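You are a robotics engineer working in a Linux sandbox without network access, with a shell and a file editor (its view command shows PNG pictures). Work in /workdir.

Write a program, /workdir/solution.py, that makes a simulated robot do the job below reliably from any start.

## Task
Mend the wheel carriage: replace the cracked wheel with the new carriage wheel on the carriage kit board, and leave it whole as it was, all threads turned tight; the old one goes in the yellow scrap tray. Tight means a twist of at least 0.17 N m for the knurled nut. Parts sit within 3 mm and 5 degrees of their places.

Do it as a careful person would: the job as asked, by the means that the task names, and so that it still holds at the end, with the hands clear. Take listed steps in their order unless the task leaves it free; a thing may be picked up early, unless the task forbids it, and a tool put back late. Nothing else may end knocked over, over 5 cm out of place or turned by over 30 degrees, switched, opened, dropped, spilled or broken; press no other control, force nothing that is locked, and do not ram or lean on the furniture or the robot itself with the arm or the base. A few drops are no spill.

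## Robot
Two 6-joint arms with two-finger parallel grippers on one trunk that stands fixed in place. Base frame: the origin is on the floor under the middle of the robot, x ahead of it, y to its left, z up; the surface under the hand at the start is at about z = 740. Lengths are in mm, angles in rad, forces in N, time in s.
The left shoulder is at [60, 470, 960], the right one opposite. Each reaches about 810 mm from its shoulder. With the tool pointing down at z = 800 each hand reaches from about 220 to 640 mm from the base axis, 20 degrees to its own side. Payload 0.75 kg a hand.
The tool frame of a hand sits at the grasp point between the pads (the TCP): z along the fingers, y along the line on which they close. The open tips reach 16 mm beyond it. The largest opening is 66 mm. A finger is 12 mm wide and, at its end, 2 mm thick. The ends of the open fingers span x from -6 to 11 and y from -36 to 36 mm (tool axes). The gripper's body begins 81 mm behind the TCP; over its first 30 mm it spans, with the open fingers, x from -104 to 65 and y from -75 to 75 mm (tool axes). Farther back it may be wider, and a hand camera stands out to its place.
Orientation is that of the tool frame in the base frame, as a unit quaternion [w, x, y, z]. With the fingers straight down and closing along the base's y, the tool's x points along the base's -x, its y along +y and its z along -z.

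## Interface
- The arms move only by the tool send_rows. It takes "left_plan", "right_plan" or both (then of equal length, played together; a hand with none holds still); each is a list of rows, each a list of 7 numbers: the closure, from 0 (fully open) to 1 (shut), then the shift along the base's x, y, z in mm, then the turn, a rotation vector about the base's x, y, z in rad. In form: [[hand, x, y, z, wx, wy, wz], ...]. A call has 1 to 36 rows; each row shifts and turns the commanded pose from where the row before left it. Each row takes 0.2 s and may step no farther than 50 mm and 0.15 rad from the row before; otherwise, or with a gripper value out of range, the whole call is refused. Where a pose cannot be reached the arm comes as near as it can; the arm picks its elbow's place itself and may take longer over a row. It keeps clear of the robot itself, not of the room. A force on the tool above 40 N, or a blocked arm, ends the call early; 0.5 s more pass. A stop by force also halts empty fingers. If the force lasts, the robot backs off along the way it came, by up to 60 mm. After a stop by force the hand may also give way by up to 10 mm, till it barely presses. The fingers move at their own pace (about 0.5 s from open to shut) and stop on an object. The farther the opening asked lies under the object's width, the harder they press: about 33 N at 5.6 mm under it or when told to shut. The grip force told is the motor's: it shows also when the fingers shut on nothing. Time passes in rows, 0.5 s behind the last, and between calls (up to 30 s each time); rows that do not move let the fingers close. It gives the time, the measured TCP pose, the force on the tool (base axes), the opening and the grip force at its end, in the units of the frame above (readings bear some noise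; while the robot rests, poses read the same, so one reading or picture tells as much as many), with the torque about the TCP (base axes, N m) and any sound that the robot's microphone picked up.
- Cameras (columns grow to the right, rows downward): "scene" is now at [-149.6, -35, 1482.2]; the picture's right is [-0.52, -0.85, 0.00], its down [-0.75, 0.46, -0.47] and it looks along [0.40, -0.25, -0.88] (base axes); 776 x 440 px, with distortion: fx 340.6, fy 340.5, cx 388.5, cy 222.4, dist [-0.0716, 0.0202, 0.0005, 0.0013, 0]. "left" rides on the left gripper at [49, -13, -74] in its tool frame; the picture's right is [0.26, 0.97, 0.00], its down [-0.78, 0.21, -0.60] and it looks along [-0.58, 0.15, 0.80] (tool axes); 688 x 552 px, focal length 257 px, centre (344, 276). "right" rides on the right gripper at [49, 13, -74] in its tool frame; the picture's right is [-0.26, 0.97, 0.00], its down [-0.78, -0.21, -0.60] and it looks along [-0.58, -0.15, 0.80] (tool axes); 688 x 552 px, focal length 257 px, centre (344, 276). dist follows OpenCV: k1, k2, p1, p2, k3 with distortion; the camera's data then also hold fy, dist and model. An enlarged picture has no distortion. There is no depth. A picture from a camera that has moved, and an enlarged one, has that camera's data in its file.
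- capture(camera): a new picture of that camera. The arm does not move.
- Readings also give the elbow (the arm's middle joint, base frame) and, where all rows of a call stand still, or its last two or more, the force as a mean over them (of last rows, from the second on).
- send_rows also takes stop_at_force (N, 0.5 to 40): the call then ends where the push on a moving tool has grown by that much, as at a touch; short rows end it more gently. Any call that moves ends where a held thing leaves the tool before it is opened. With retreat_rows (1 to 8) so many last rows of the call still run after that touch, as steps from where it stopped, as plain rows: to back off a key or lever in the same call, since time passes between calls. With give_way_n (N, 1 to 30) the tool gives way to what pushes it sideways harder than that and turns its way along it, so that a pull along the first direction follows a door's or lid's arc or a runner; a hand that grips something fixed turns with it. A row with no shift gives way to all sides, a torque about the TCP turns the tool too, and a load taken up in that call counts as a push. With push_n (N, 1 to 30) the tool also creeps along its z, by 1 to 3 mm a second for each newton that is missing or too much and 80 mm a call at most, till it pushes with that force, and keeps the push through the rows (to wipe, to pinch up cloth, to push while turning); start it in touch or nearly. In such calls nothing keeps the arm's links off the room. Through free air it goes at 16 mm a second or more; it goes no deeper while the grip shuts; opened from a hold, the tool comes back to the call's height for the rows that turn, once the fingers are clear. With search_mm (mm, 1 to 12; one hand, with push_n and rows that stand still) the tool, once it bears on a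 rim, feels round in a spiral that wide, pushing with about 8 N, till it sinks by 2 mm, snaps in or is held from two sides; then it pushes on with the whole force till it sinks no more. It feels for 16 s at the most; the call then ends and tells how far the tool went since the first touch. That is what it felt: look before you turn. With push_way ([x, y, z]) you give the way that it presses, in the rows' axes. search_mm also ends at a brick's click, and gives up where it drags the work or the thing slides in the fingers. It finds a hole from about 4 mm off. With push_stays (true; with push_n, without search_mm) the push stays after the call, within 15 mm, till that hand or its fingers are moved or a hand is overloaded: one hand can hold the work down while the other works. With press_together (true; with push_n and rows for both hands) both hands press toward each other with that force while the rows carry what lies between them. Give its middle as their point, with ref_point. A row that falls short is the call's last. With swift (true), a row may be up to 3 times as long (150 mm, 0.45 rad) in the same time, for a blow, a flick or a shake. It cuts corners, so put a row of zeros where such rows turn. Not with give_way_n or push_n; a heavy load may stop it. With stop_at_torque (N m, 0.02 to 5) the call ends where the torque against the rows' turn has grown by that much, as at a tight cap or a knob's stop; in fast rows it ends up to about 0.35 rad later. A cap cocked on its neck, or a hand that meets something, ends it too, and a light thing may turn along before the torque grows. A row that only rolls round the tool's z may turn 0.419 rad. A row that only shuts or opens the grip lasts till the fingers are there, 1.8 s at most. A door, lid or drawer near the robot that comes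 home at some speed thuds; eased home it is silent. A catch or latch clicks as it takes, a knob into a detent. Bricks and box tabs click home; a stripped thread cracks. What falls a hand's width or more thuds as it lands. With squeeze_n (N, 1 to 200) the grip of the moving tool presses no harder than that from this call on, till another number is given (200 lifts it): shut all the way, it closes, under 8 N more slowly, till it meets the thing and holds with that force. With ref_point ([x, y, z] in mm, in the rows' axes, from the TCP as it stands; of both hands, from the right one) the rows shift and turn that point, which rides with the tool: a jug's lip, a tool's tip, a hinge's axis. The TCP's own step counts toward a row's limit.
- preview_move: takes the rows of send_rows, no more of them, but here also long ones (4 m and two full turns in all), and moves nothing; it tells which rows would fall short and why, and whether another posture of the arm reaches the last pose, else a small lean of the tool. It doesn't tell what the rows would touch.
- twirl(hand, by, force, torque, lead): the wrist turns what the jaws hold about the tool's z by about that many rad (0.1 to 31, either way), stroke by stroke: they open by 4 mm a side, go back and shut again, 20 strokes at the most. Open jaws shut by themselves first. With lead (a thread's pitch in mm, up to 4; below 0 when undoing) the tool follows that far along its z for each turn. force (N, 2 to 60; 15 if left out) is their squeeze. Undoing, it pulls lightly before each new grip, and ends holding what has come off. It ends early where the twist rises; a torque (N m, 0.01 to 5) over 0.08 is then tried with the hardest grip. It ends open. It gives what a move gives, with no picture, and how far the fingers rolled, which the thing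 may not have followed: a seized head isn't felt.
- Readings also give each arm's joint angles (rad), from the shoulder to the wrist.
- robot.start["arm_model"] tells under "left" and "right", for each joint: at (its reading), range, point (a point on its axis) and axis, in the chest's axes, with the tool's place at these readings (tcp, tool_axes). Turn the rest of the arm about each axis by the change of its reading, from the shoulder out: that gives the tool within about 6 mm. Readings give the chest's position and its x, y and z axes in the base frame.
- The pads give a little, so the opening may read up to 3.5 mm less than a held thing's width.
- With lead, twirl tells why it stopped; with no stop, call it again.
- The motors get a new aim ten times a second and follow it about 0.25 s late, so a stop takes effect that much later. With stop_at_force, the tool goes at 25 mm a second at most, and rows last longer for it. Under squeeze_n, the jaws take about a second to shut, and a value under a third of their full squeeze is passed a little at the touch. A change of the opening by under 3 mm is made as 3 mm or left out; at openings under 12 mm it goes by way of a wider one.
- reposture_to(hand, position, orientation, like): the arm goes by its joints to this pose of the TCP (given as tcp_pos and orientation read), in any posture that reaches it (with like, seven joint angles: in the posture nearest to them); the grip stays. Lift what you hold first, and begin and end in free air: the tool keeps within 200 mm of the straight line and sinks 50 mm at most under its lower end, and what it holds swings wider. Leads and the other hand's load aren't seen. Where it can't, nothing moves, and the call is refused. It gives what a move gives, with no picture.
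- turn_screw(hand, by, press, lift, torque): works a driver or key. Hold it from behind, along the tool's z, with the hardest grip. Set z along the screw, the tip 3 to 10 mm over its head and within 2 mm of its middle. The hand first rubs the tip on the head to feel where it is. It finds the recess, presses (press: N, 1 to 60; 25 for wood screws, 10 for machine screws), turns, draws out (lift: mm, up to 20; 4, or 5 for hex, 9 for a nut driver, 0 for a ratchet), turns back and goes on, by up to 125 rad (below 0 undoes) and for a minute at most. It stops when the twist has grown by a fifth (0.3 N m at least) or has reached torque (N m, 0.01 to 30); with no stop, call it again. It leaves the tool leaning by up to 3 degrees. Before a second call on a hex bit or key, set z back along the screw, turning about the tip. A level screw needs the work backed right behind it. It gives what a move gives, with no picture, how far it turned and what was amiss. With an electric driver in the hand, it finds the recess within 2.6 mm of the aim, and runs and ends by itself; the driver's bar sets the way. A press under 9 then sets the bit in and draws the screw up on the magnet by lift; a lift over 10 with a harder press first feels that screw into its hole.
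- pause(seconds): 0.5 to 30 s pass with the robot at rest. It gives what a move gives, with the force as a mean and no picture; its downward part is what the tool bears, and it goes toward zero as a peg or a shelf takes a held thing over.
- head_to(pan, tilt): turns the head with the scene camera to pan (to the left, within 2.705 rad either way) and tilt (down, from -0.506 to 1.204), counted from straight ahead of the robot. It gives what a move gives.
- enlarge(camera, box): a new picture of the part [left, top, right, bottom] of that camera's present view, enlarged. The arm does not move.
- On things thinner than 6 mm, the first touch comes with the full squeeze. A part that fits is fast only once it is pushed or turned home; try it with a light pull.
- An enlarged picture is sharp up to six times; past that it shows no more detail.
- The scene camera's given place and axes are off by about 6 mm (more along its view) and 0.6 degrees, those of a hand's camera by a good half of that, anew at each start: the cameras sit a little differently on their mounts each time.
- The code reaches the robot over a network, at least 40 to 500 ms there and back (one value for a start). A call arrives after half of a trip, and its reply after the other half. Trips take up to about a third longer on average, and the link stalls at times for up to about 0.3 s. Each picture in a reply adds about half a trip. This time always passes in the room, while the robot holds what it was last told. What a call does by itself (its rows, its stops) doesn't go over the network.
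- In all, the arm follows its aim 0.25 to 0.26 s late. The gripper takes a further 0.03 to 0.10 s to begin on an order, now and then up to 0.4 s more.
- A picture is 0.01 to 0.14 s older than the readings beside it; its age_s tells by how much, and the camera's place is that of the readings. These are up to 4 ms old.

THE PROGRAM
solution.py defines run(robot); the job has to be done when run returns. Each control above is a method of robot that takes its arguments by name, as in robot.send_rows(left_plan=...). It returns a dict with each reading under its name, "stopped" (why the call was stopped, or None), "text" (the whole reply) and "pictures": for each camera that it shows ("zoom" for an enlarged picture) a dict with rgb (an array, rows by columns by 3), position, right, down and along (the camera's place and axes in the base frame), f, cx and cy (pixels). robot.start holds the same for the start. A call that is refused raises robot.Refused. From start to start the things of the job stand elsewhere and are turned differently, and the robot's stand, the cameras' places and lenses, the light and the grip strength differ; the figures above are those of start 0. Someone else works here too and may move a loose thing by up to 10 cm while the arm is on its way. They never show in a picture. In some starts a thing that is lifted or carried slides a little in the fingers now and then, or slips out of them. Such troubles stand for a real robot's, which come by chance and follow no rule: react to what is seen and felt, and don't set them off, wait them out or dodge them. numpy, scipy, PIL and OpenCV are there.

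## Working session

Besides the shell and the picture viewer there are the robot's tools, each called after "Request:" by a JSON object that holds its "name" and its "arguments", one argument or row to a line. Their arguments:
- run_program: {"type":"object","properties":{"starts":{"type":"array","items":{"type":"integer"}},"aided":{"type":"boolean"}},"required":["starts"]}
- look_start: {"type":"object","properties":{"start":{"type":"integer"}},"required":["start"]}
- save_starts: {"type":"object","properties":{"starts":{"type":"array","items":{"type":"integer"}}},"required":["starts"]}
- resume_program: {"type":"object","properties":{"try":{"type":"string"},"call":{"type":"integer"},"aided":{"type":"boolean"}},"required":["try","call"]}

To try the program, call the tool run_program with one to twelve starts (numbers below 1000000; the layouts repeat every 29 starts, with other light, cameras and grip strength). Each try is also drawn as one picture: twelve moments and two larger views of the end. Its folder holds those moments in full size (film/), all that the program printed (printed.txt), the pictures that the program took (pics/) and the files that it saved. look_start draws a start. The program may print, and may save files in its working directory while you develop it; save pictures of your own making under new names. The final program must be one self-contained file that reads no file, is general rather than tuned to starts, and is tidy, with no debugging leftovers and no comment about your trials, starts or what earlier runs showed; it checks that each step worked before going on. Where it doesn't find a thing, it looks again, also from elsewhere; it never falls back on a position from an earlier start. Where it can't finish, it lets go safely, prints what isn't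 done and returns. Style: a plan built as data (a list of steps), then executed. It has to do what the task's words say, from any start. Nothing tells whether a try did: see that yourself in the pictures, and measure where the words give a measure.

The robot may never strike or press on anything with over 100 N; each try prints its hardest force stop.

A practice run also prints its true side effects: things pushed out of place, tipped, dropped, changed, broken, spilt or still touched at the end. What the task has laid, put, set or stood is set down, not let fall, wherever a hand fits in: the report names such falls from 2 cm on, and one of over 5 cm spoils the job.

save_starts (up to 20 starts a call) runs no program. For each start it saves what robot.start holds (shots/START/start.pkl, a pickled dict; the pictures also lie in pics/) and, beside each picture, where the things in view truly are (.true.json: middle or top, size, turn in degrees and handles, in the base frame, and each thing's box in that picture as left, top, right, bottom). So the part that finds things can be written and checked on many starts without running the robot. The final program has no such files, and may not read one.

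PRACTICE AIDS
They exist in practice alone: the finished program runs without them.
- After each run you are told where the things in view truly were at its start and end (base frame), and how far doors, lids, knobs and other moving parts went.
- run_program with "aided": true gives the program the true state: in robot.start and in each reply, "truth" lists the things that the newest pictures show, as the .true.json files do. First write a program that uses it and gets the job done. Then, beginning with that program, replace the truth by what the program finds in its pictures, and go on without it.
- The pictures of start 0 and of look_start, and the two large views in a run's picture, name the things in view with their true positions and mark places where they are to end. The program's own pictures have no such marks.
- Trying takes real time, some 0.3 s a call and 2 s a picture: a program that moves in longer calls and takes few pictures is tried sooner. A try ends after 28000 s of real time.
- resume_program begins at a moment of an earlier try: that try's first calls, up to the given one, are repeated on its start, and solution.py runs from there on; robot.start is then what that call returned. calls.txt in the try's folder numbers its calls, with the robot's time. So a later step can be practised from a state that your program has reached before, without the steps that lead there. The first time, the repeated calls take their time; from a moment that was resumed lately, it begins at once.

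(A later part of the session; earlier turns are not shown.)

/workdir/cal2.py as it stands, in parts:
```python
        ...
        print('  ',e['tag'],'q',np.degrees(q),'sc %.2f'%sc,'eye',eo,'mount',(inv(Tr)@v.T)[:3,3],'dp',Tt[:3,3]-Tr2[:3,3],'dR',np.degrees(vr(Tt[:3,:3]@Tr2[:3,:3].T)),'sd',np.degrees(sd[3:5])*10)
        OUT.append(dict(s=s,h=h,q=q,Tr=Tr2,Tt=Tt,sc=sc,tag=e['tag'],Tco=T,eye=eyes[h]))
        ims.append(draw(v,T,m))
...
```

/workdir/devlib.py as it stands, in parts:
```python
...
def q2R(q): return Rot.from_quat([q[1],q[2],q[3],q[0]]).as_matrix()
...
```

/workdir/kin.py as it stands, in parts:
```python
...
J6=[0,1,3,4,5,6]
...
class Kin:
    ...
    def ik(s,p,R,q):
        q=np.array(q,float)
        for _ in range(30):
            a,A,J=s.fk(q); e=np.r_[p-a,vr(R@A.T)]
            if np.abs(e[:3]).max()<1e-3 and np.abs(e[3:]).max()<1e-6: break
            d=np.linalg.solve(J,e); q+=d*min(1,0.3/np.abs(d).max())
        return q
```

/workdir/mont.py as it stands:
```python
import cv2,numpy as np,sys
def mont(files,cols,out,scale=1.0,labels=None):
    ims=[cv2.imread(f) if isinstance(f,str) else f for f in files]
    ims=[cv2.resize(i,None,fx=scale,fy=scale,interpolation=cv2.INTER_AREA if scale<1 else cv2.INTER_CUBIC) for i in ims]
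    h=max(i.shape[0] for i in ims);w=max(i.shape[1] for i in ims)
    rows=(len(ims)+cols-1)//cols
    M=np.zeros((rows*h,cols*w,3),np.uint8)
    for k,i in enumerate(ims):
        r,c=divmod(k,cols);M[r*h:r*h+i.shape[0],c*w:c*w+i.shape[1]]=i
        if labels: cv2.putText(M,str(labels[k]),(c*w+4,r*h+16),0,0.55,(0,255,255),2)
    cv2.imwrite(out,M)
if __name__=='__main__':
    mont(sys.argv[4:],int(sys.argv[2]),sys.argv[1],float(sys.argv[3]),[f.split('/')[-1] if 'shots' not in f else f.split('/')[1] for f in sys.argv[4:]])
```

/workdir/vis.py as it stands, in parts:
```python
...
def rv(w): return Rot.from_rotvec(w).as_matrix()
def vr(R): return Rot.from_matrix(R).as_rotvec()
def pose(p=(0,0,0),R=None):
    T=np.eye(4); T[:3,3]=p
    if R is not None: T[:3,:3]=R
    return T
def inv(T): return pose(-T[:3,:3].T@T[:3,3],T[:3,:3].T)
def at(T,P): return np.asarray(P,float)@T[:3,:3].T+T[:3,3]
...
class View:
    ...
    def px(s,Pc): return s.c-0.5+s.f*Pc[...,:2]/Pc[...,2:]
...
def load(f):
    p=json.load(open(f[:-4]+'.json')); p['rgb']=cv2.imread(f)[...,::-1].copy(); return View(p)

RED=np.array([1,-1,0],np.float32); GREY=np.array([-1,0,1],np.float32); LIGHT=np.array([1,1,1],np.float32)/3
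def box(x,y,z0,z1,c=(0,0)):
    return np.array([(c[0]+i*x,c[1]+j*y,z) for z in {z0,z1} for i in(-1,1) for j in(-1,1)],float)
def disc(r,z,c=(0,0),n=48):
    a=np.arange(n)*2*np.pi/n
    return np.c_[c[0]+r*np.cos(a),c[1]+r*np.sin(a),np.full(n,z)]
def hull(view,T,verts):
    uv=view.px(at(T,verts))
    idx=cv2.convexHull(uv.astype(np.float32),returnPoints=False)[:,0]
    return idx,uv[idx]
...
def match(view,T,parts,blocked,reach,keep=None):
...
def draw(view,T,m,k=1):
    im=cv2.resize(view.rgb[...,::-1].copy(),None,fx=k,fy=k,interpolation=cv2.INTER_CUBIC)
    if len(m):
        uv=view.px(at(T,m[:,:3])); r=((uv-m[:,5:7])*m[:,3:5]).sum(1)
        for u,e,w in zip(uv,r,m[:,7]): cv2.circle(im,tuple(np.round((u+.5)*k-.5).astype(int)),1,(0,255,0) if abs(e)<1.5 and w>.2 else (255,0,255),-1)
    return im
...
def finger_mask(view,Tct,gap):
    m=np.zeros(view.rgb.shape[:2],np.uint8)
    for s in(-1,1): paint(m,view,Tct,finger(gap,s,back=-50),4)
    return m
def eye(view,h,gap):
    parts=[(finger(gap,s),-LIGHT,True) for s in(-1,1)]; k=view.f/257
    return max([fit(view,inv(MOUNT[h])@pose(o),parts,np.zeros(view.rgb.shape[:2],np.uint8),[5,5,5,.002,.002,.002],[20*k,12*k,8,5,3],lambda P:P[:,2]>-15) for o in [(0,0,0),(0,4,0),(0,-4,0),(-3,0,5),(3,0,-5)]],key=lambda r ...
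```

View /workdir/v/a.png

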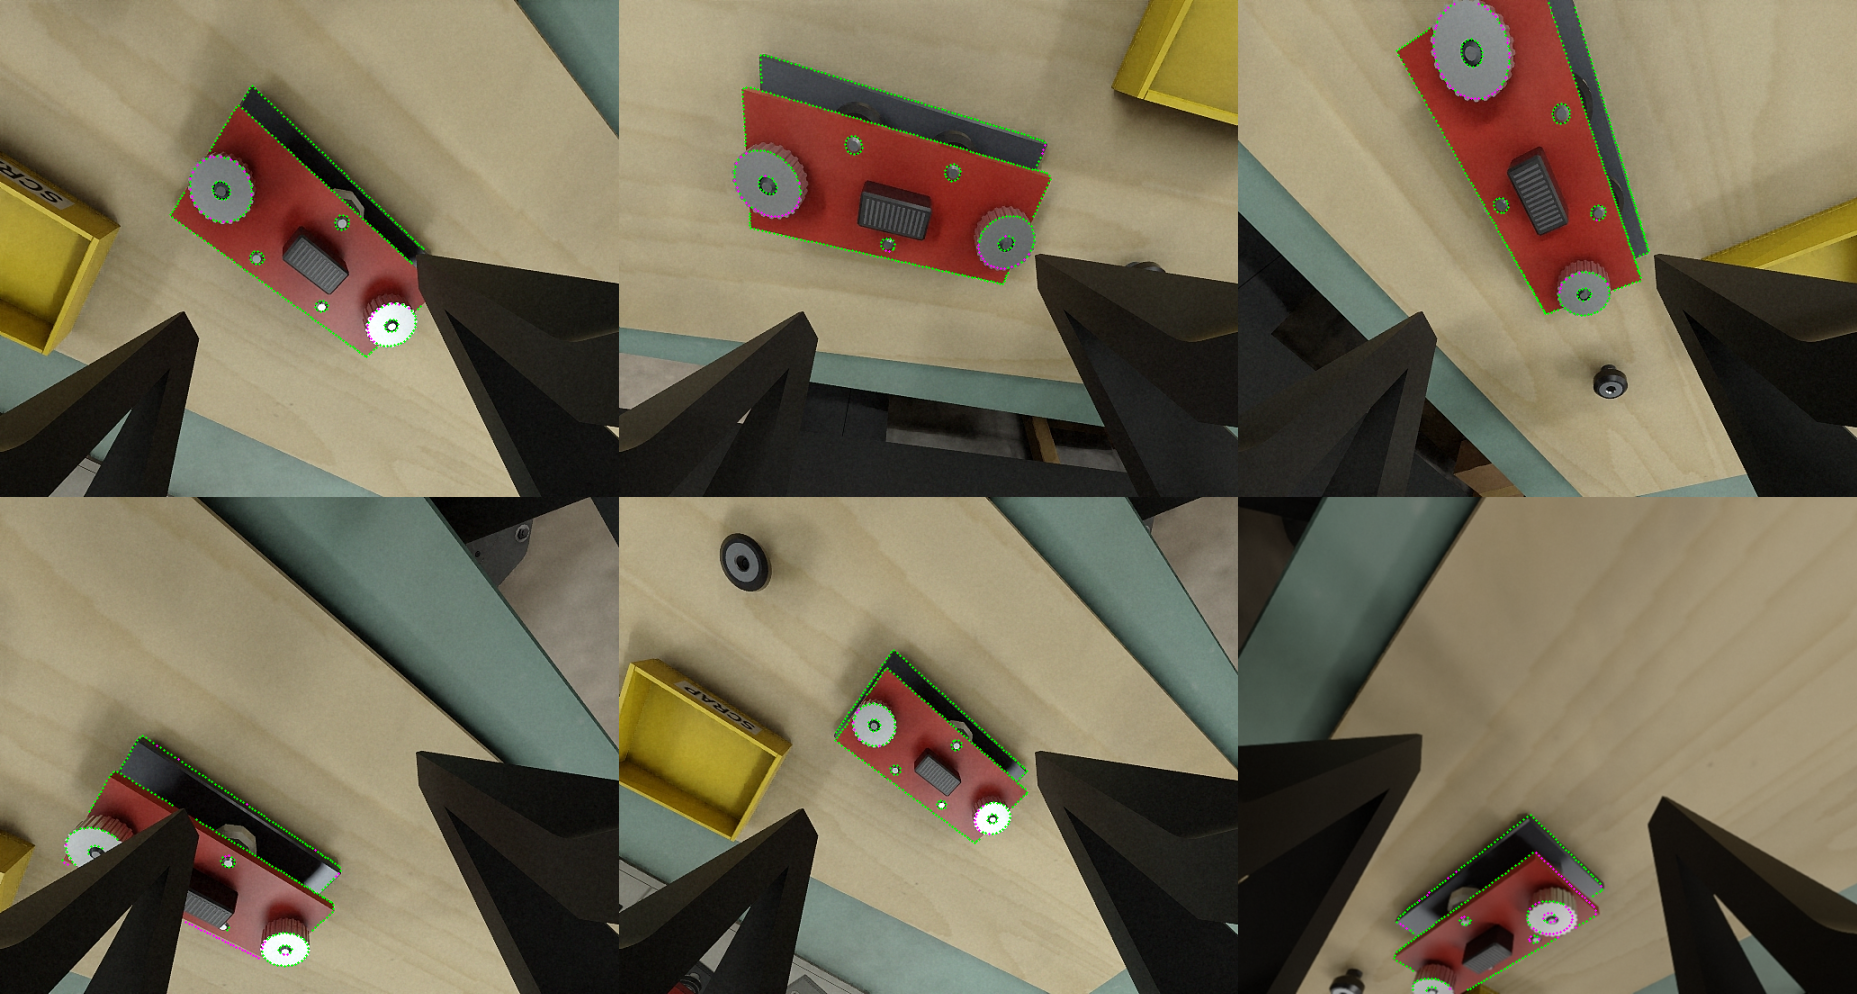

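```bash
cd /workdir; cat > bundle.py <<'E'
from vis import *
def bundle(S,model,par,free,rounds=(4,3,3),verbose=True):
    """S: dicts v,T,bl[,kw]; model(par,**kw)->parts"""
    par=dict(par)
    for reach in rounds:
        for e in S:
            parts=model(par,**e.get('kw',{})); m=match(e['v'],e['T'],parts,e['bl'],reach); seg=np.zeros((len(m),3)); o=0
            for k,(V,_,_) in enumerate(parts):
                sel=m[:,8]==k
                if sel.any():
                    idx,_=hull(e['v'],e['T'],V); a=V[idx];b=np.roll(a,-1,0); p=m[sel,None,:3]
                    t=np.clip(((p-a)*(b-a)).sum(2)/(((b-a)**2).sum(1)+1e-9),0,1); j=np.argmin(np.linalg.norm(a+t[...,None]*(b-a)-p,axis=2),1)
                    seg[sel]=np.c_[o+idx[j],o+idx[(j+1)%len(idx)],t[np.arange(len(j)),j]]
                o+=len(V)
            e['m']=m;e['seg']=seg
        def res(e,par,T):
            V=np.vstack([p[0] for p in model(par,**e.get('kw',{}))]); g=e['seg']; P=V[g[:,0].astype(int)]*(1-g[:,2:])+V[g[:,1].astype(int)]*g[:,2:]; m=e['m']
            return ((e['v'].px(at(T,P))-m[:,5:7])*m[:,3:5]).sum(1)
        for it in range(3):
            n=len(free);A=np.eye(n)*1.;g=np.zeros(n);back=[];rs=[]
            for e in S:
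                r=res(e,par,e['T']);w=e['m'][:,7]/(1+(r/0.8)**2)**2;rs.append(r);e['r']=r
                Jp=np.array([(res(e,{**par,k:par[k]+1e-3},e['T'])-r)/1e-3 for k in free]).T
                Jt=np.array([(res(e,par,e['T']@pose(d[:3],rv(d[3:])))-r)/1e-4 for d in np.eye(6)*1e-4]).T
                U=(Jt.T*w)@Jt+np.eye(6)*1e-3;V=(Jt.T*w)@Jp;b=(Jt.T*w)@r;Ui=np.linalg.inv(U)
                A+=(Jp.T*w)@Jp-V.T@Ui@V;g+=(Jp.T*w)@r-V.T@Ui@b;back.append((Ui,V,b))
            d=-np.linalg.solve(A,g)
            for k,x in zip(free,d): par[k]+=x
            for e,(Ui,V,b) in zip(S,back): x=-Ui@(b+V@d); e['T']=e['T']@pose(x[:3],rv(x[3:]))
        if verbose: print({k:round(float(par[k]),2) for k in free},round(float(np.median(np.abs(np.concatenate(rs)))),3))
    return par
E
sed -i "s/OUT.append(dict(s=s,/OUT.append(dict(f=f,W=W,s=s,/" cal2.py; python3 cal2.py >/dev/null
cat > cal3.py <<'E'
from bundle import *
import pickle
from mont import mont
np.set_printoptions(precision=1,suppress=True,linewidth=170,sign=' ',floatmode='fixed')
S=pickle.load(open('cal2.pkl','rb'))
for e in S: e['v']=load(e['f']); e['T']=e['Tco']; e['bl']=finger_mask(e['v'],e['eye'],66)
DARK=np.array([-1,0,.45],np.float32)
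def model(p):
    o=[]
    for x in(-p['sx'],p['sx']):
        c=(x,0);o+=[(disc(p['nh'],p['nz'],c,24),-LIGHT,False),(disc(p['nr'],p['nz'],c),GREY,False),(np.vstack([disc(12,33,c),disc(12,47,c)]),None,True)]
    o+=[(box(14,7,33,47.5),None,True)]+[(disc(p['hr'],33,c,24),-RED,False) for c in[(0,p['y0']),(-p['px'],p['y1']),(p['px'],p['y1'])]]
    o+=[(box(60,p['cy'],p['c0'],33),RED,True),(box(p['bx'],p['by'],p['b0'],p['b1']),DARK,True)]
    return o
par=dict(sx=48,nh=3.3,nz=47,nr=11.7,hr=3.15,y0=-19.2,y1=17.8,px=20,cy=26,c0=27,bx=62,by=34,b0=0,b1=6)
par=bundle(S,model,par,list(par),(6,4,3,3,3))
for e in S:
    e['Tt']=e['W']@inv(e['T'])@e['eye'];e['Tco']=e['T']
for e in S[:23]: print(e['s'],e['h'][0],e['tag'],np.degrees(e['q']),'%.2f'%np.mean(np.abs(e['r'])<1),e['Tt'][:3,3]-e['Tr'][:3,3],np.degrees(vr(e['Tt'][:3,:3]@e['Tr'][:3,:3].T)))
def crop(e):
    im=draw(e['v'],e['T'],e['m'][::2],2); u=e['v'].px(at(e['T'],[0,0,20]))*2; x,y=int(np.clip(u[0]-330,0,716)),int(np.clip(u[1]-230,0,644)); return im[y:y+460,x:x+660]
mont([crop(S[i]) for i in(5,6,10,11,19,20)],3,'v/a.png')
pickle.dump([{k:v for k,v in e.items() if k not in('v','bl')} for e in S],open('cal3.pkl','wb'))
E
time python3 cal3.py
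```

```text
{'sx': 47.99, 'nh': 3.29, 'nz': 47.02, 'nr': 12.27, 'hr': 2.97, 'y0': -18.97, 'y1': 18.01, 'px': 20.01, 'cy': 26.0, 'c0': 26.98, 'bx': 61.81, 'by': 33.76, 'b0': 2.56, 'b1': 7.35} 0.229
{'sx': 48.01, 'nh': 3.29, 'nz': 47.02, 'nr': 12.37, 'hr': 2.96, 'y0': -18.97, 'y1': 18.03, 'px': 20.01, 'cy': 26.0, 'c0': 26.95, 'bx': 61.79, 'by': 33.75, 'b0': 2.7, 'b1': 7.44} 0.202
{'sx': 48.02, 'nh': 3.29, 'nz': 47.01, 'nr': 12.4, 'hr': 2.96, 'y0': -18.98, 'y1': 18.03, 'px': 20.02, 'cy': 26.0, 'c0': 26.94, 'bx': 61.79, 'by': 33.76, 'b0': 2.72, 'b1': 7.44} 0.201
{'sx': 48.02, 'nh': 3.29, 'nz': 47.01, 'nr': 12.41, 'hr': 2.96, 'y0': -18.98, 'y1': 18.03, 'px': 20.01, 'cy': 26.0, 'c0': 26.93, 'bx': 61.79, 'by': 33.76, 'b0': 2.71, 'b1': 7.44} 0.199
{'sx': 48.02, 'nh': 3.29, 'nz': 47.0, 'nr': 12.41, 'hr': 2.96, 'y0': -18.98, 'y1': 18.03, 'px': 20.01, 'cy': 26.0, 'c0': 26.92, 'bx': 61.79, 'by': 33.76, 'b0': 2.7, 'b1': 7.44} 0.2
26 r base [53.9 43.0 60.0  0.7 77.9 -0.5] 0.94 [ 1.5 -7.9 -0.1] [-0.1  3.7  0.5]
26 r roll [ 53.8  44.4  57.2   0.9  80.6 -80.7] 0.92 [ 1.2 -8.5 -0.0] [ 0.3  3.9  0.5]
26 r roll [  54.3   45.0   56.4   -0.4   81.3 -154.6] 0.93 [ 0.6 -8.6  0.1] [-0.1  3.6  0.5]
26 r roll [54.6 43.4 59.5 -0.8 78.4 80.8] 0.94 [ 0.5 -8.2 -0.1] [-0.5  3.1  0.4]
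26 r roll [ 54.6  44.4  57.3  -1.2  80.8 155.3] 0.93 [ 1.3 -8.7 -0.3] [-0.5  3.9  0.5]
26 r pos [54.0 27.9 93.2  0.8 59.9 -0.8] 0.99 [ 1.4 -7.8 -0.7] [-0.1  3.1 -0.1]
26 r pos [ 61.8  36.8  76.7   0.6  67.1   7.4] 0.93 [ 1.7 -9.5 -1.0] [-0.5  2.9  0.1]
26 r pos [54.1 45.2 63.0  0.7 72.5 -0.3] 0.89 [ 1.0 -7.7 -0.0] [-0.2  3.1  0.2]
26 r pos [54.0 33.8 65.0  0.8 82.6 -0.6] 0.98 [ 1.2 -7.9  0.3] [-0.0  3.7  0.7]
26 l base [57.4 47.9 50.7  1.1 83.3 -0.7] 0.94 [-1.4 -3.7  0.3] [-0.6 -1.6  1.4]
26 l pos [57.2 30.6 87.5  1.3 63.1 -1.2] 0.99 [-0.4 -3.8  0.5] [-0.5 -1.2  0.8]
26 l pos [49.8 40.8 69.2  1.3 71.7 -8.5] 0.99 [-1.0 -3.8 -0.3] [-0.2 -1.6  1.3]
26 l pos [57.3 49.5 55.0  1.3 76.7 -0.8] 0.91 [-1.5 -3.8  0.2] [-0.6 -1.5  1.2]
26 l pos [57.3 38.7 56.5  1.3 86.6 -0.8] 0.96 [-1.6 -3.5  1.1] [-0.4 -1.6  1.6]
2 r base [56.6 48.5 50.1  0.7 82.7 -0.5] 0.96 [ 0.4 -0.9  2.2] [ 0.7  2.2 -1.3]
2 r roll [ 56.6  49.4  47.7   0.6  85.3 -80.4] 0.97 [-0.5 -1.2  3.2] [ 1.0  2.3 -1.3]
2 r roll [  57.0   49.8   46.8   -0.4   85.6 -154.4] 0.96 [-0.8 -2.7  3.0] [ 1.0  2.3 -1.3]
2 r roll [57.1 48.5 50.9 -0.5 82.0 80.5] 0.98 [ 0.7 -1.9  2.8] [ 0.6  2.4 -1.4]
2 r roll [ 57.1  49.1  48.5  -1.1  84.6 155.2] 0.97 [-0.0 -2.4  2.7] [ 0.6  2.6 -1.4]
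2 r pos [56.5 31.5 86.9  0.9 62.9 -1.0] 0.98 [ 0.5 -0.2  2.1] [ 0.7  1.9 -1.9]
2 r pos [ 64.1  41.1  69.1   0.6  70.6   7.1] 0.96 [ 0.4 -0.5  3.4] [ 0.2  2.3 -1.6]
2 r pos [56.8 50.1 54.7  0.7 76.0 -0.3] 0.95 [ 0.5 -0.5  2.7] [ 0.7  2.1 -1.5]
2 r pos [56.8 38.7 57.0  0.7 86.0 -0.2] 1.00 [ 0.3 -0.5  2.8] [ 0.5  2.1 -1.3]
real	0m8.076s
user	0m7.890s
sys	0m0.288s
```

View /workdir/v/a.png

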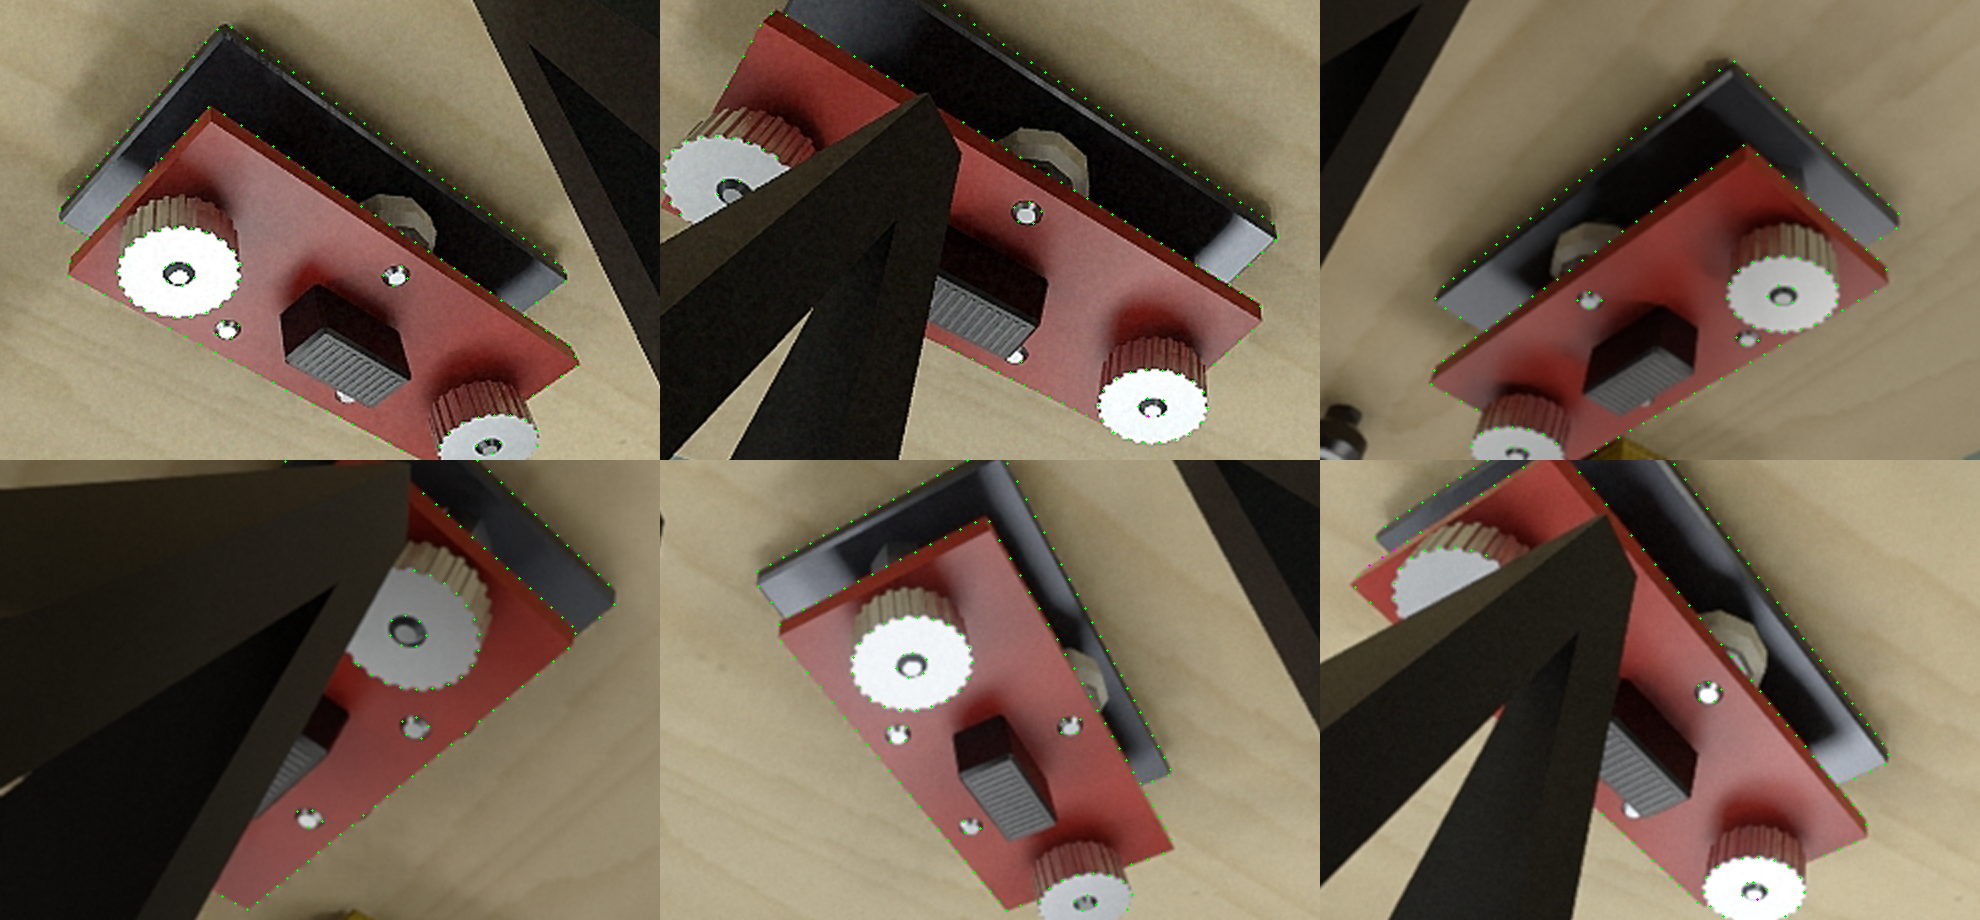

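```bash
cd /workdir
cat > an6.py <<'E'
from vis import *
from kin import Kin,J6
import pickle
from devlib import q2R
np.set_printoptions(precision=1,suppress=True,linewidth=170,sign=' ',floatmode='fixed')
S=pickle.load(open('cal3.pkl','rb'))
for s in(26,2,4,25):
    E=[e for e in S if e['s']==s and e['h']=='right' and e['tag'] in('base','roll')]
    A=np.vstack([np.c_[np.eye(2),e['Tt'][:2,:2]] for e in E])
    b=np.concatenate([(e['Tt'][:3,3]-e['Tr'][:3,3])[:2] for e in E]); c=np.concatenate([np.degrees(vr(e['Tt'][:3,:3]@e['Tr'][:3,:3].T))[:2] for e in E])
    x=np.linalg.lstsq(A,b)[0];y=np.linalg.lstsq(A,c)[0];print(s,'ecc',x[2:],'res',np.abs(A@x-b).max().round(2),'tilt',y[2:]*10,np.abs(A@y-c).max().round(2), 'dz',np.mean([(e['Tt'][2,3]-e['Tr'][2,3]) for e in E]).round(1))
for s in(26,2,4,25):
    L=pickle.load(open(f'runs/007_start{s}/log.pkl','rb')); st=pickle.load(open(f'shots/{s}/start.pkl','rb'));buf=[];dith=[]
    for e in L:
        if e['call']!='send_rows': continue
        h='left' if 'left_plan' in e['args'] else 'right';K=Kin(st,h)
        q=np.array(e[h+'_joint angles'])[J6];qm=K.ik(np.array(e[h+'_tcp_pos']),q2R(e[h+'_orientation']),q);qc=K.ik(*e['cmd'][h],q)
        if e['tag']=='dither': ld=(qc-qm)*1e3
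        if e['tag']=='hyst':
            buf.append((qc-qm)*1e3)
            if len(buf)==4: b=np.array(buf);print(s,h[0],'w',np.abs(b[0]+b[2]-b[1]-b[3])/4,'centre',b.mean(0),'dither-centre',ld-b.mean(0));buf=[]
E
python3 an6.py
```

```text
26 ecc [-0.1  0.0] res 0.63 tilt [ 0.9 -2.8] 0.3 dz -0.1
2 ecc [-0.8  0.2] res 0.38 tilt [ 1.8 -0.4] 0.18 dz 2.8
4 ecc [ 0.1  0.3] res 0.27 tilt [-3.0 -1.6] 0.22 dz -0.7
25 ecc [-0.2  0.0] res 0.45 tilt [-2.3  0.3] 0.28 dz 1.3
26 r w [  5.1  14.8  10.0   2.2   1.9   5.2] centre [  7.2  -7.9 -13.1 -15.2   4.0  11.7] dither-centre [-1.7  1.8 -4.2  3.3  5.1 -3.5]
26 r w [  5.7  12.3   9.2   0.8   2.2   4.3] centre [  6.6  -2.1 -13.9 -14.1   4.4  12.5] dither-centre [-1.6 -9.1  2.7  0.6 -0.7 -0.6]
26 l w [  4.2  15.5  10.7   0.6   2.1   5.2] centre [  7.2  -2.0 -18.6 -20.8  -3.4  10.2] dither-centre [-1.6  1.5 -6.6  1.7 -1.7  0.4]
26 l w [  5.3  14.4  12.6   3.3   5.2   1.9] centre [  7.7   3.3 -13.4 -22.3  -7.5  19.2] dither-centre [ 3.0 -3.4  2.6 -2.4 -1.6  0.9]
2 r w [  4.0  15.8  11.2   0.7   4.4   4.8] centre [  4.0  -6.9 -21.5 -12.5   6.8   5.5] dither-centre [ 0.4 -2.6  4.1 -0.7 -0.2  1.4]
2 r w [  4.7  10.6   7.0   1.8   0.6   4.3] centre [  5.6  -3.2 -13.4 -15.2   0.1  12.9] dither-centre [ -0.6 -13.2  12.5  -0.5  -4.9   4.4]
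2 l w [  3.9  15.0   7.5   3.1   2.5   2.6] centre [  8.1 -12.7   3.2 -19.0 -11.0   6.0] dither-centre [-0.7  0.4 -5.8 -0.4  2.0  3.6]
2 l w [  4.4  13.1   8.0   3.1   3.0   3.6] centre [  8.7  -0.1  -6.9 -21.0  -6.9  17.0] dither-centre [ 0.3 -9.8  4.4  0.4 -7.3 -0.7]
4 r w [  1.7  17.1  13.1   4.3   4.8   4.0] centre [  7.1  -9.6 -11.3 -18.2   0.5  11.1] dither-centre [-1.5  0.2 -0.6  1.6 -2.2 -3.6]
4 r w [  2.9  12.4   8.4   2.1   2.2   3.0] centre [  8.9  -4.8  -5.7 -20.9  -5.7  19.0] dither-centre [-2.2 -6.6  3.3 -1.5 -1.8 -6.8]
4 l w [  4.8  17.0  11.5   3.0   5.0   4.8] centre [  8.4  -8.1 -11.4 -21.1  -5.1  10.6] dither-centre [-0.1  0.6  0.4  2.1  3.9  2.5]
4 l w [  4.5  12.3   7.8   4.0   2.6   0.7] centre [ 10.6   0.4 -12.1 -24.5  -4.7  22.2] dither-centre [ 0.5 -4.6 -0.8 -1.6 -2.4 -1.1]
25 r w [  3.6  16.3  11.5   1.5   4.1   5.0] centre [  7.3 -13.8   2.6 -20.9 -14.9  10.8] dither-centre [  0.6   2.9 -14.5   1.8   7.0   2.9]
25 r w [  3.1  12.0   7.8   2.4   0.4   1.1] centre [  9.3   2.2 -14.4 -22.7  -6.9  22.9] dither-centre [-2.9 -9.5  7.7  1.6 -5.3 -5.3]
25 l w [  4.5  16.1  11.0   2.9   4.0   5.1] centre [  6.5  -4.6 -11.3 -16.2  -4.6  12.2] dither-centre [-0.8  1.5 -0.8 -3.9 -1.8 -4.0]
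25 l w [  3.0  12.0   9.5   6.1   3.9   3.6] centre [  8.9   3.5  -8.7 -20.7  -8.3  18.9] dither-centre [-0.2 -5.7  2.8 -1.9 -0.9 -0.9]
```

```bash
cd /workdir
python3 - <<'E'
import pickle,numpy as np
from devlib import q2R
from vis import *
np.set_printoptions(precision=2,suppress=True,linewidth=170)
L=pickle.load(open('runs/007_start2/log.pkl','rb'))
e=[e for e in L if e['call']=='enlarge'][0]; print([k for k in e if k not in('last','cmd','args','n','tag','call','pics')], e['text'][:200])
for s in range(0,29,4):
    st=pickle.load(open(f'shots/{s}/start.pkl','rb'))
    print([ (np.degrees(vr(q2R(st[h+'_orientation'])@np.diag([-1.,1,-1])))) for h in('left','right')], st['left_finger_gap'])
for h in ('right',):
    for e in L:
        if e['call']=='enlarge' and e['args']['camera']==h:
            p=e['pics']['zoom'];T=pose(p['position'],np.array([p['right'],p['down'],p['along']]).T); M=inv(pose(e['last'][h+'_tcp_pos'],q2R(e['last'][h+'_orientation'])))@T; print(M[:3,3],vr(M[:3,:3])*100,e['args']['box'],p['f'],p['cx'],p['cy'])
E
```

```text
['stopped', 'text', '1.56 times; it has an f, cx and cy of its own', 'truth'] 1.56 times; it has an f, cx and cy of its own
[array([ 1.15,  0.57, -0.34]), array([-0.69,  0.92,  0.  ])] 65.9
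[array([ 1.03,  0.57, -0.11]), array([-0.92,  0.8 ,  0.34])] 66.1
[array([ 1.15,  0.8 , -0.34]), array([-0.69,  0.92,  0.11])] 66.0
[array([ 1.03,  0.8 , -0.34]), array([-0.46,  1.03,  0.23])] 66.0
[array([ 1.26,  0.69, -0.23]), array([-0.23,  0.92,  0.  ])] 65.9
[array([ 1.03,  0.57, -0.23]), array([-1.03,  0.69,  0.23])] 66.0
[array([ 0.92,  0.8 , -0.34]), array([-0.8 ,  0.8 ,  0.23])] 66.1
[array([ 1.15,  0.69, -0.34]), array([-0.69,  0.8 ,  0.11])] 65.9
[ 49.04  12.71 -74.17] [-44.65 -58.23 176.03] [124, 30, 564, 383] 401.6 344.0 384.7
[ 49.64  12.95 -73.79] [-44.74 -58.37 176.03] [124, 30, 564, 383] 401.6 344.0 384.7
[ 49.92  13.06 -74.14] [-44.7  -58.24 176.25] [124, 30, 564, 383] 401.6 344.0 384.7
[ 49.2   13.3  -73.87] [-44.77 -58.5  175.98] [124, 30, 564, 383] 401.6 344.0 384.7
[ 49.58  13.55 -73.82] [-44.79 -58.36 176.11] [124, 30, 564, 383] 401.6 344.0 384.7
[ 49.42  12.56 -73.87] [-44.68 -58.26 176.24] [124, 30, 564, 383] 401.6 344.0 384.7
[ 49.49  12.94 -73.84] [-44.55 -58.3  176.17] [124, 30, 564, 383] 401.6 344.0 384.7
[ 49.46  12.84 -73.77] [-44.8  -58.28 176.08] [124, 30, 564, 383] 401.6 344.0 384.7
[ 49.61  13.07 -73.79] [-44.93 -58.3  176.17] [124, 30, 564, 383] 401.6 344.0 384.7
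```

```bash
cd /workdir && ls -la && cat devlib.py kin.py dev2.py
```

```text
total 2356
drwxr-xr-x  7 agent agent    4096 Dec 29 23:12 .
drwxr-xr-x 22 root  root     4096 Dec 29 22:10 ..
-rw-r--r--  1 agent agent     727 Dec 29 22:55 an1.py
-rw-r--r--  1 agent agent     912 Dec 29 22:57 an2.py
-rw-r--r--  1 agent agent     295 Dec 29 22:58 an3.py
-rw-r--r--  1 agent agent    1207 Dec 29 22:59 an4.py
-rw-r--r--  1 agent agent    1941 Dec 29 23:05 an5.py
-rw-r--r--  1 agent agent    1411 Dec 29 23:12 an6.py
-rw-r--r--  1 agent agent    1956 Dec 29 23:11 bundle.py
-rw-r--r--  1 agent agent    3314 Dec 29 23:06 cal1.py
-rw-r--r--  1 agent agent   38417 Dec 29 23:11 cal2.pkl
-rw-r--r--  1 agent agent    1749 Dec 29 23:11 cal2.py
-rw-r--r--  1 agent agent 2244139 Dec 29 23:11 cal3.pkl
-rw-r--r--  1 agent agent    1490 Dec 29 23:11 cal3.py
-rw-r--r--  1 agent agent     955 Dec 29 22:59 dev2.py
-rw-r--r--  1 agent agent    2532 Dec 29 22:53 devlib.py
-rw-r--r--  1 agent agent    1216 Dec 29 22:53 e1.py
-rw-r--r--  1 agent agent     607 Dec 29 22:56 e2.py
-rw-r--r--  1 agent agent     877 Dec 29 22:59 e3.py
-rw-r--r--  1 agent agent    1291 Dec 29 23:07 e4.py
-rw-r--r--  1 agent agent    1241 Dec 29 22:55 kin.py
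-rw-r--r--  1 agent agent     792 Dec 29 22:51 mont.py
drwxr-xr-x  2 agent agent    4096 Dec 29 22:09 pics
drwxr-xr-x 10 agent agent    4096 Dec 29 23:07 runs
drwxr-xr-x 31 agent agent    4096 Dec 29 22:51 shots
-rw-r--r--  1 agent agent    6019 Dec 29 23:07 solution.py
drwxr-xr-x  3 agent agent    4096 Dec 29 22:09 start0
-rw-r--r--  1 agent agent     836 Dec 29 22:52 tab.py
drwxr-xr-x  2 agent agent    4096 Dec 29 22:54 v
-rw-r--r--  1 agent agent    6131 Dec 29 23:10 vis.py
import numpy as np, pickle, time
from scipy.spatial.transform import Rotation as Rot
np.set_printoptions(precision=2,suppress=True,linewidth=200)
def q2R(q): return Rot.from_quat([q[1],q[2],q[3],q[0]]).as_matrix()
def down(yaw):
    return Rot.from_euler('z',yaw).as_matrix()@np.diag([-1.,1,-1])
class Dev:
    def __init__(s,robot):
        s.robot=robot; s.r=robot.start; s.log=[]; s.g={'left':0,'right':0}
        s.cmd={h:s.pose(h) for h in('left','right')}
        s.truth=robot.start.get('truth')
        s.n=0
    def pose(s,h): return np.array(s.r[h+'_tcp_pos']),q2R(s.r[h+'_orientation'])
    def call(s,name,tag='',**k):
        r=getattr(s.robot,name)(**k); s.n+=1
        if 'left_tcp_pos' in r: s.r=r
        e={a:b for a,b in r.items() if a!='pictures'}
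        e['pics']={c:{a:b for a,b in p.items() if a!='rgb'} for c,p in r.get('pictures',{}).items()}
        e['call']=name;e['n']=s.n;e['tag']=tag;e['args']=k;e['last']={a:b for a,b in s.r.items() if a not in('pictures','arm_model')}; e['cmd']=dict(s.cmd)
        s.log.append(e)
        return r
    def save(s): pickle.dump(s.log,open('log.pkl','wb'))
    def show(s,h,tag=''):
        p,R=s.pose(h);c,C=s.cmd[h];r=s.r
        print(s.n,tag,'t',r['time_s'],h[0],'p',p,'p-cmd',p-c,'rot',np.degrees(Rot.from_matrix(R@C.T).as_rotvec()),'F',r[h+'_wrist_force'],'T',r[h+'_torque'],'gap',r[h+'_finger_gap'],r[h+'_grip_force'],r['stopped'] or '')
    def extra(s,r):
        keys=('time_s','left_','right_','left joints','right joints','chest','head')
        print('   TXT:',' | '.join(l for l in r['text'].split('\n') if not l.startswith(keys)))
    def go(s,h,p=None,R=None,g=None,step=25,rstep=0.12,hold=1,tag='',**k):
        c,C=s.cmd[h]
        p=c if p is None else np.array(p,float); R=C if R is None else R
        if g is not None: s.g[h]=g
        d=p-c; w=Rot.from_matrix(R@C.T).as_rotvec()
        n=int(max(1,np.ceil(np.linalg.norm(d)/step),np.ceil(np.linalg.norm(w)/rstep)))
        rows=[[s.g[h],*(d/n),*(w/n)]]*n+[[s.g[h],0,0,0,0,0,0]]*hold
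        rows=[[float(x) for x in r] for r in rows]
        s.cmd[h]=(p,R)
        for i in range(0,len(rows),36):
            r=s.call('send_rows',tag,**{h+'_plan':rows[i:i+36]},**k)
            if r['stopped']: break
        s.show(h,tag)
        if r['stopped']: s.extra(r)
        return r
    def thing(s,name):
        return [t for t in s.truth if t['name']==name]
def proj(p,X):
    d=np.array(X)-p['position']; z=d@p['along']
    return p['cx']+p['f']*(d@p['right'])/z, p['cy']+p['f']*(d@p['down'])/z
import numpy as np
from scipy.spatial.transform import Rotation as Rot
J6=[0,1,3,4,5,6]
def rv(w): return Rot.from_rotvec(w).as_matrix()
def vr(R): return Rot.from_matrix(R).as_rotvec()
class Kin:
    def __init__(s,start,h):
        m=start['arm_model'][h]; C=np.array(start['chest axes']).T; o=np.array(start['chest position'])
        s.at=np.array(m['at'])[J6]; s.pt=(np.array(m['point'])@C.T+o)[J6]; s.ax=(np.array(m['axis'])@C.T)[J6]
        s.ax/=np.linalg.norm(s.ax,axis=1)[:,None]
        s.p0=C@np.array(m['tcp'])+o; s.R0=Rot.from_matrix(C@np.array(m['tool_axes']).T).as_matrix(); s.rng=np.array(m['range'])[J6]
    def fk(s,q):
        R=np.eye(3);t=np.zeros(3);A=[];P=[]
        for i in range(6):
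            A.append(R@s.ax[i]);P.append(R@s.pt[i]+t)
            Q=rv(s.ax[i]*(q[i]-s.at[i])); t=R@(s.pt[i]-Q@s.pt[i])+t; R=R@Q
        p=R@s.p0+t;A=np.array(A)
        J=np.vstack([np.cross(A,p-np.array(P)).T,A.T])
        return p,R@s.R0,J
    def ik(s,p,R,q):
        q=np.array(q,float)
        for _ in range(30):
            a,A,J=s.fk(q); e=np.r_[p-a,vr(R@A.T)]
            if np.abs(e[:3]).max()<1e-3 and np.abs(e[3:]).max()<1e-6: break
            d=np.linalg.solve(J,e); q+=d*min(1,0.3/np.abs(d).max())
        return q
W6=np.array([6,12,9,2,2,5])*1e-3
class Dev2(Dev):
    def __init__(s,robot):
        super().__init__(robot); s.K={h:Kin(robot.start,h) for h in('left','right')}
    def q(s,h): return s.K[h].ik(*s.pose(h),np.array(s.r[h+'_joint angles'])[J6])
    def qpath(s,h,Q,tag='',**k):
        c,C=s.cmd[h]; rows=[]
        for q in Q:
            p,R,_=s.K[h].fk(q); rows.append([float(x) for x in (s.g[h],*(p-c),*vr(R@C.T))]); c,C=p,R
        s.cmd[h]=(c,C)
        r=s.call('send_rows',tag,**{h+'_plan':rows},**k); s.show(h,tag); return r
    def qc(s,h): return s.K[h].ik(*s.cmd[h],s.q(h))
    def dither(s,h,amps=(1.7,-1.5,1.35,-1.2,1.05,-.9,.75,-.6),rep=2,tag='dither'):
        q=s.qc(h); sg=np.array([1,1,-1,1,1,1])
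        return s.qpath(h,[q+a*W6*sg for a in amps for _ in range(rep)]+[q,q],tag)
    def to(s,h,p,R,**k):
        a,A=s.pose(h);c,C=s.cmd[h]
        s.go(h,c+np.array(p)-a,R@A.T@C,hold=0,**k); s.dither(h); print('     err',s.pose(h)[0]-p)
```

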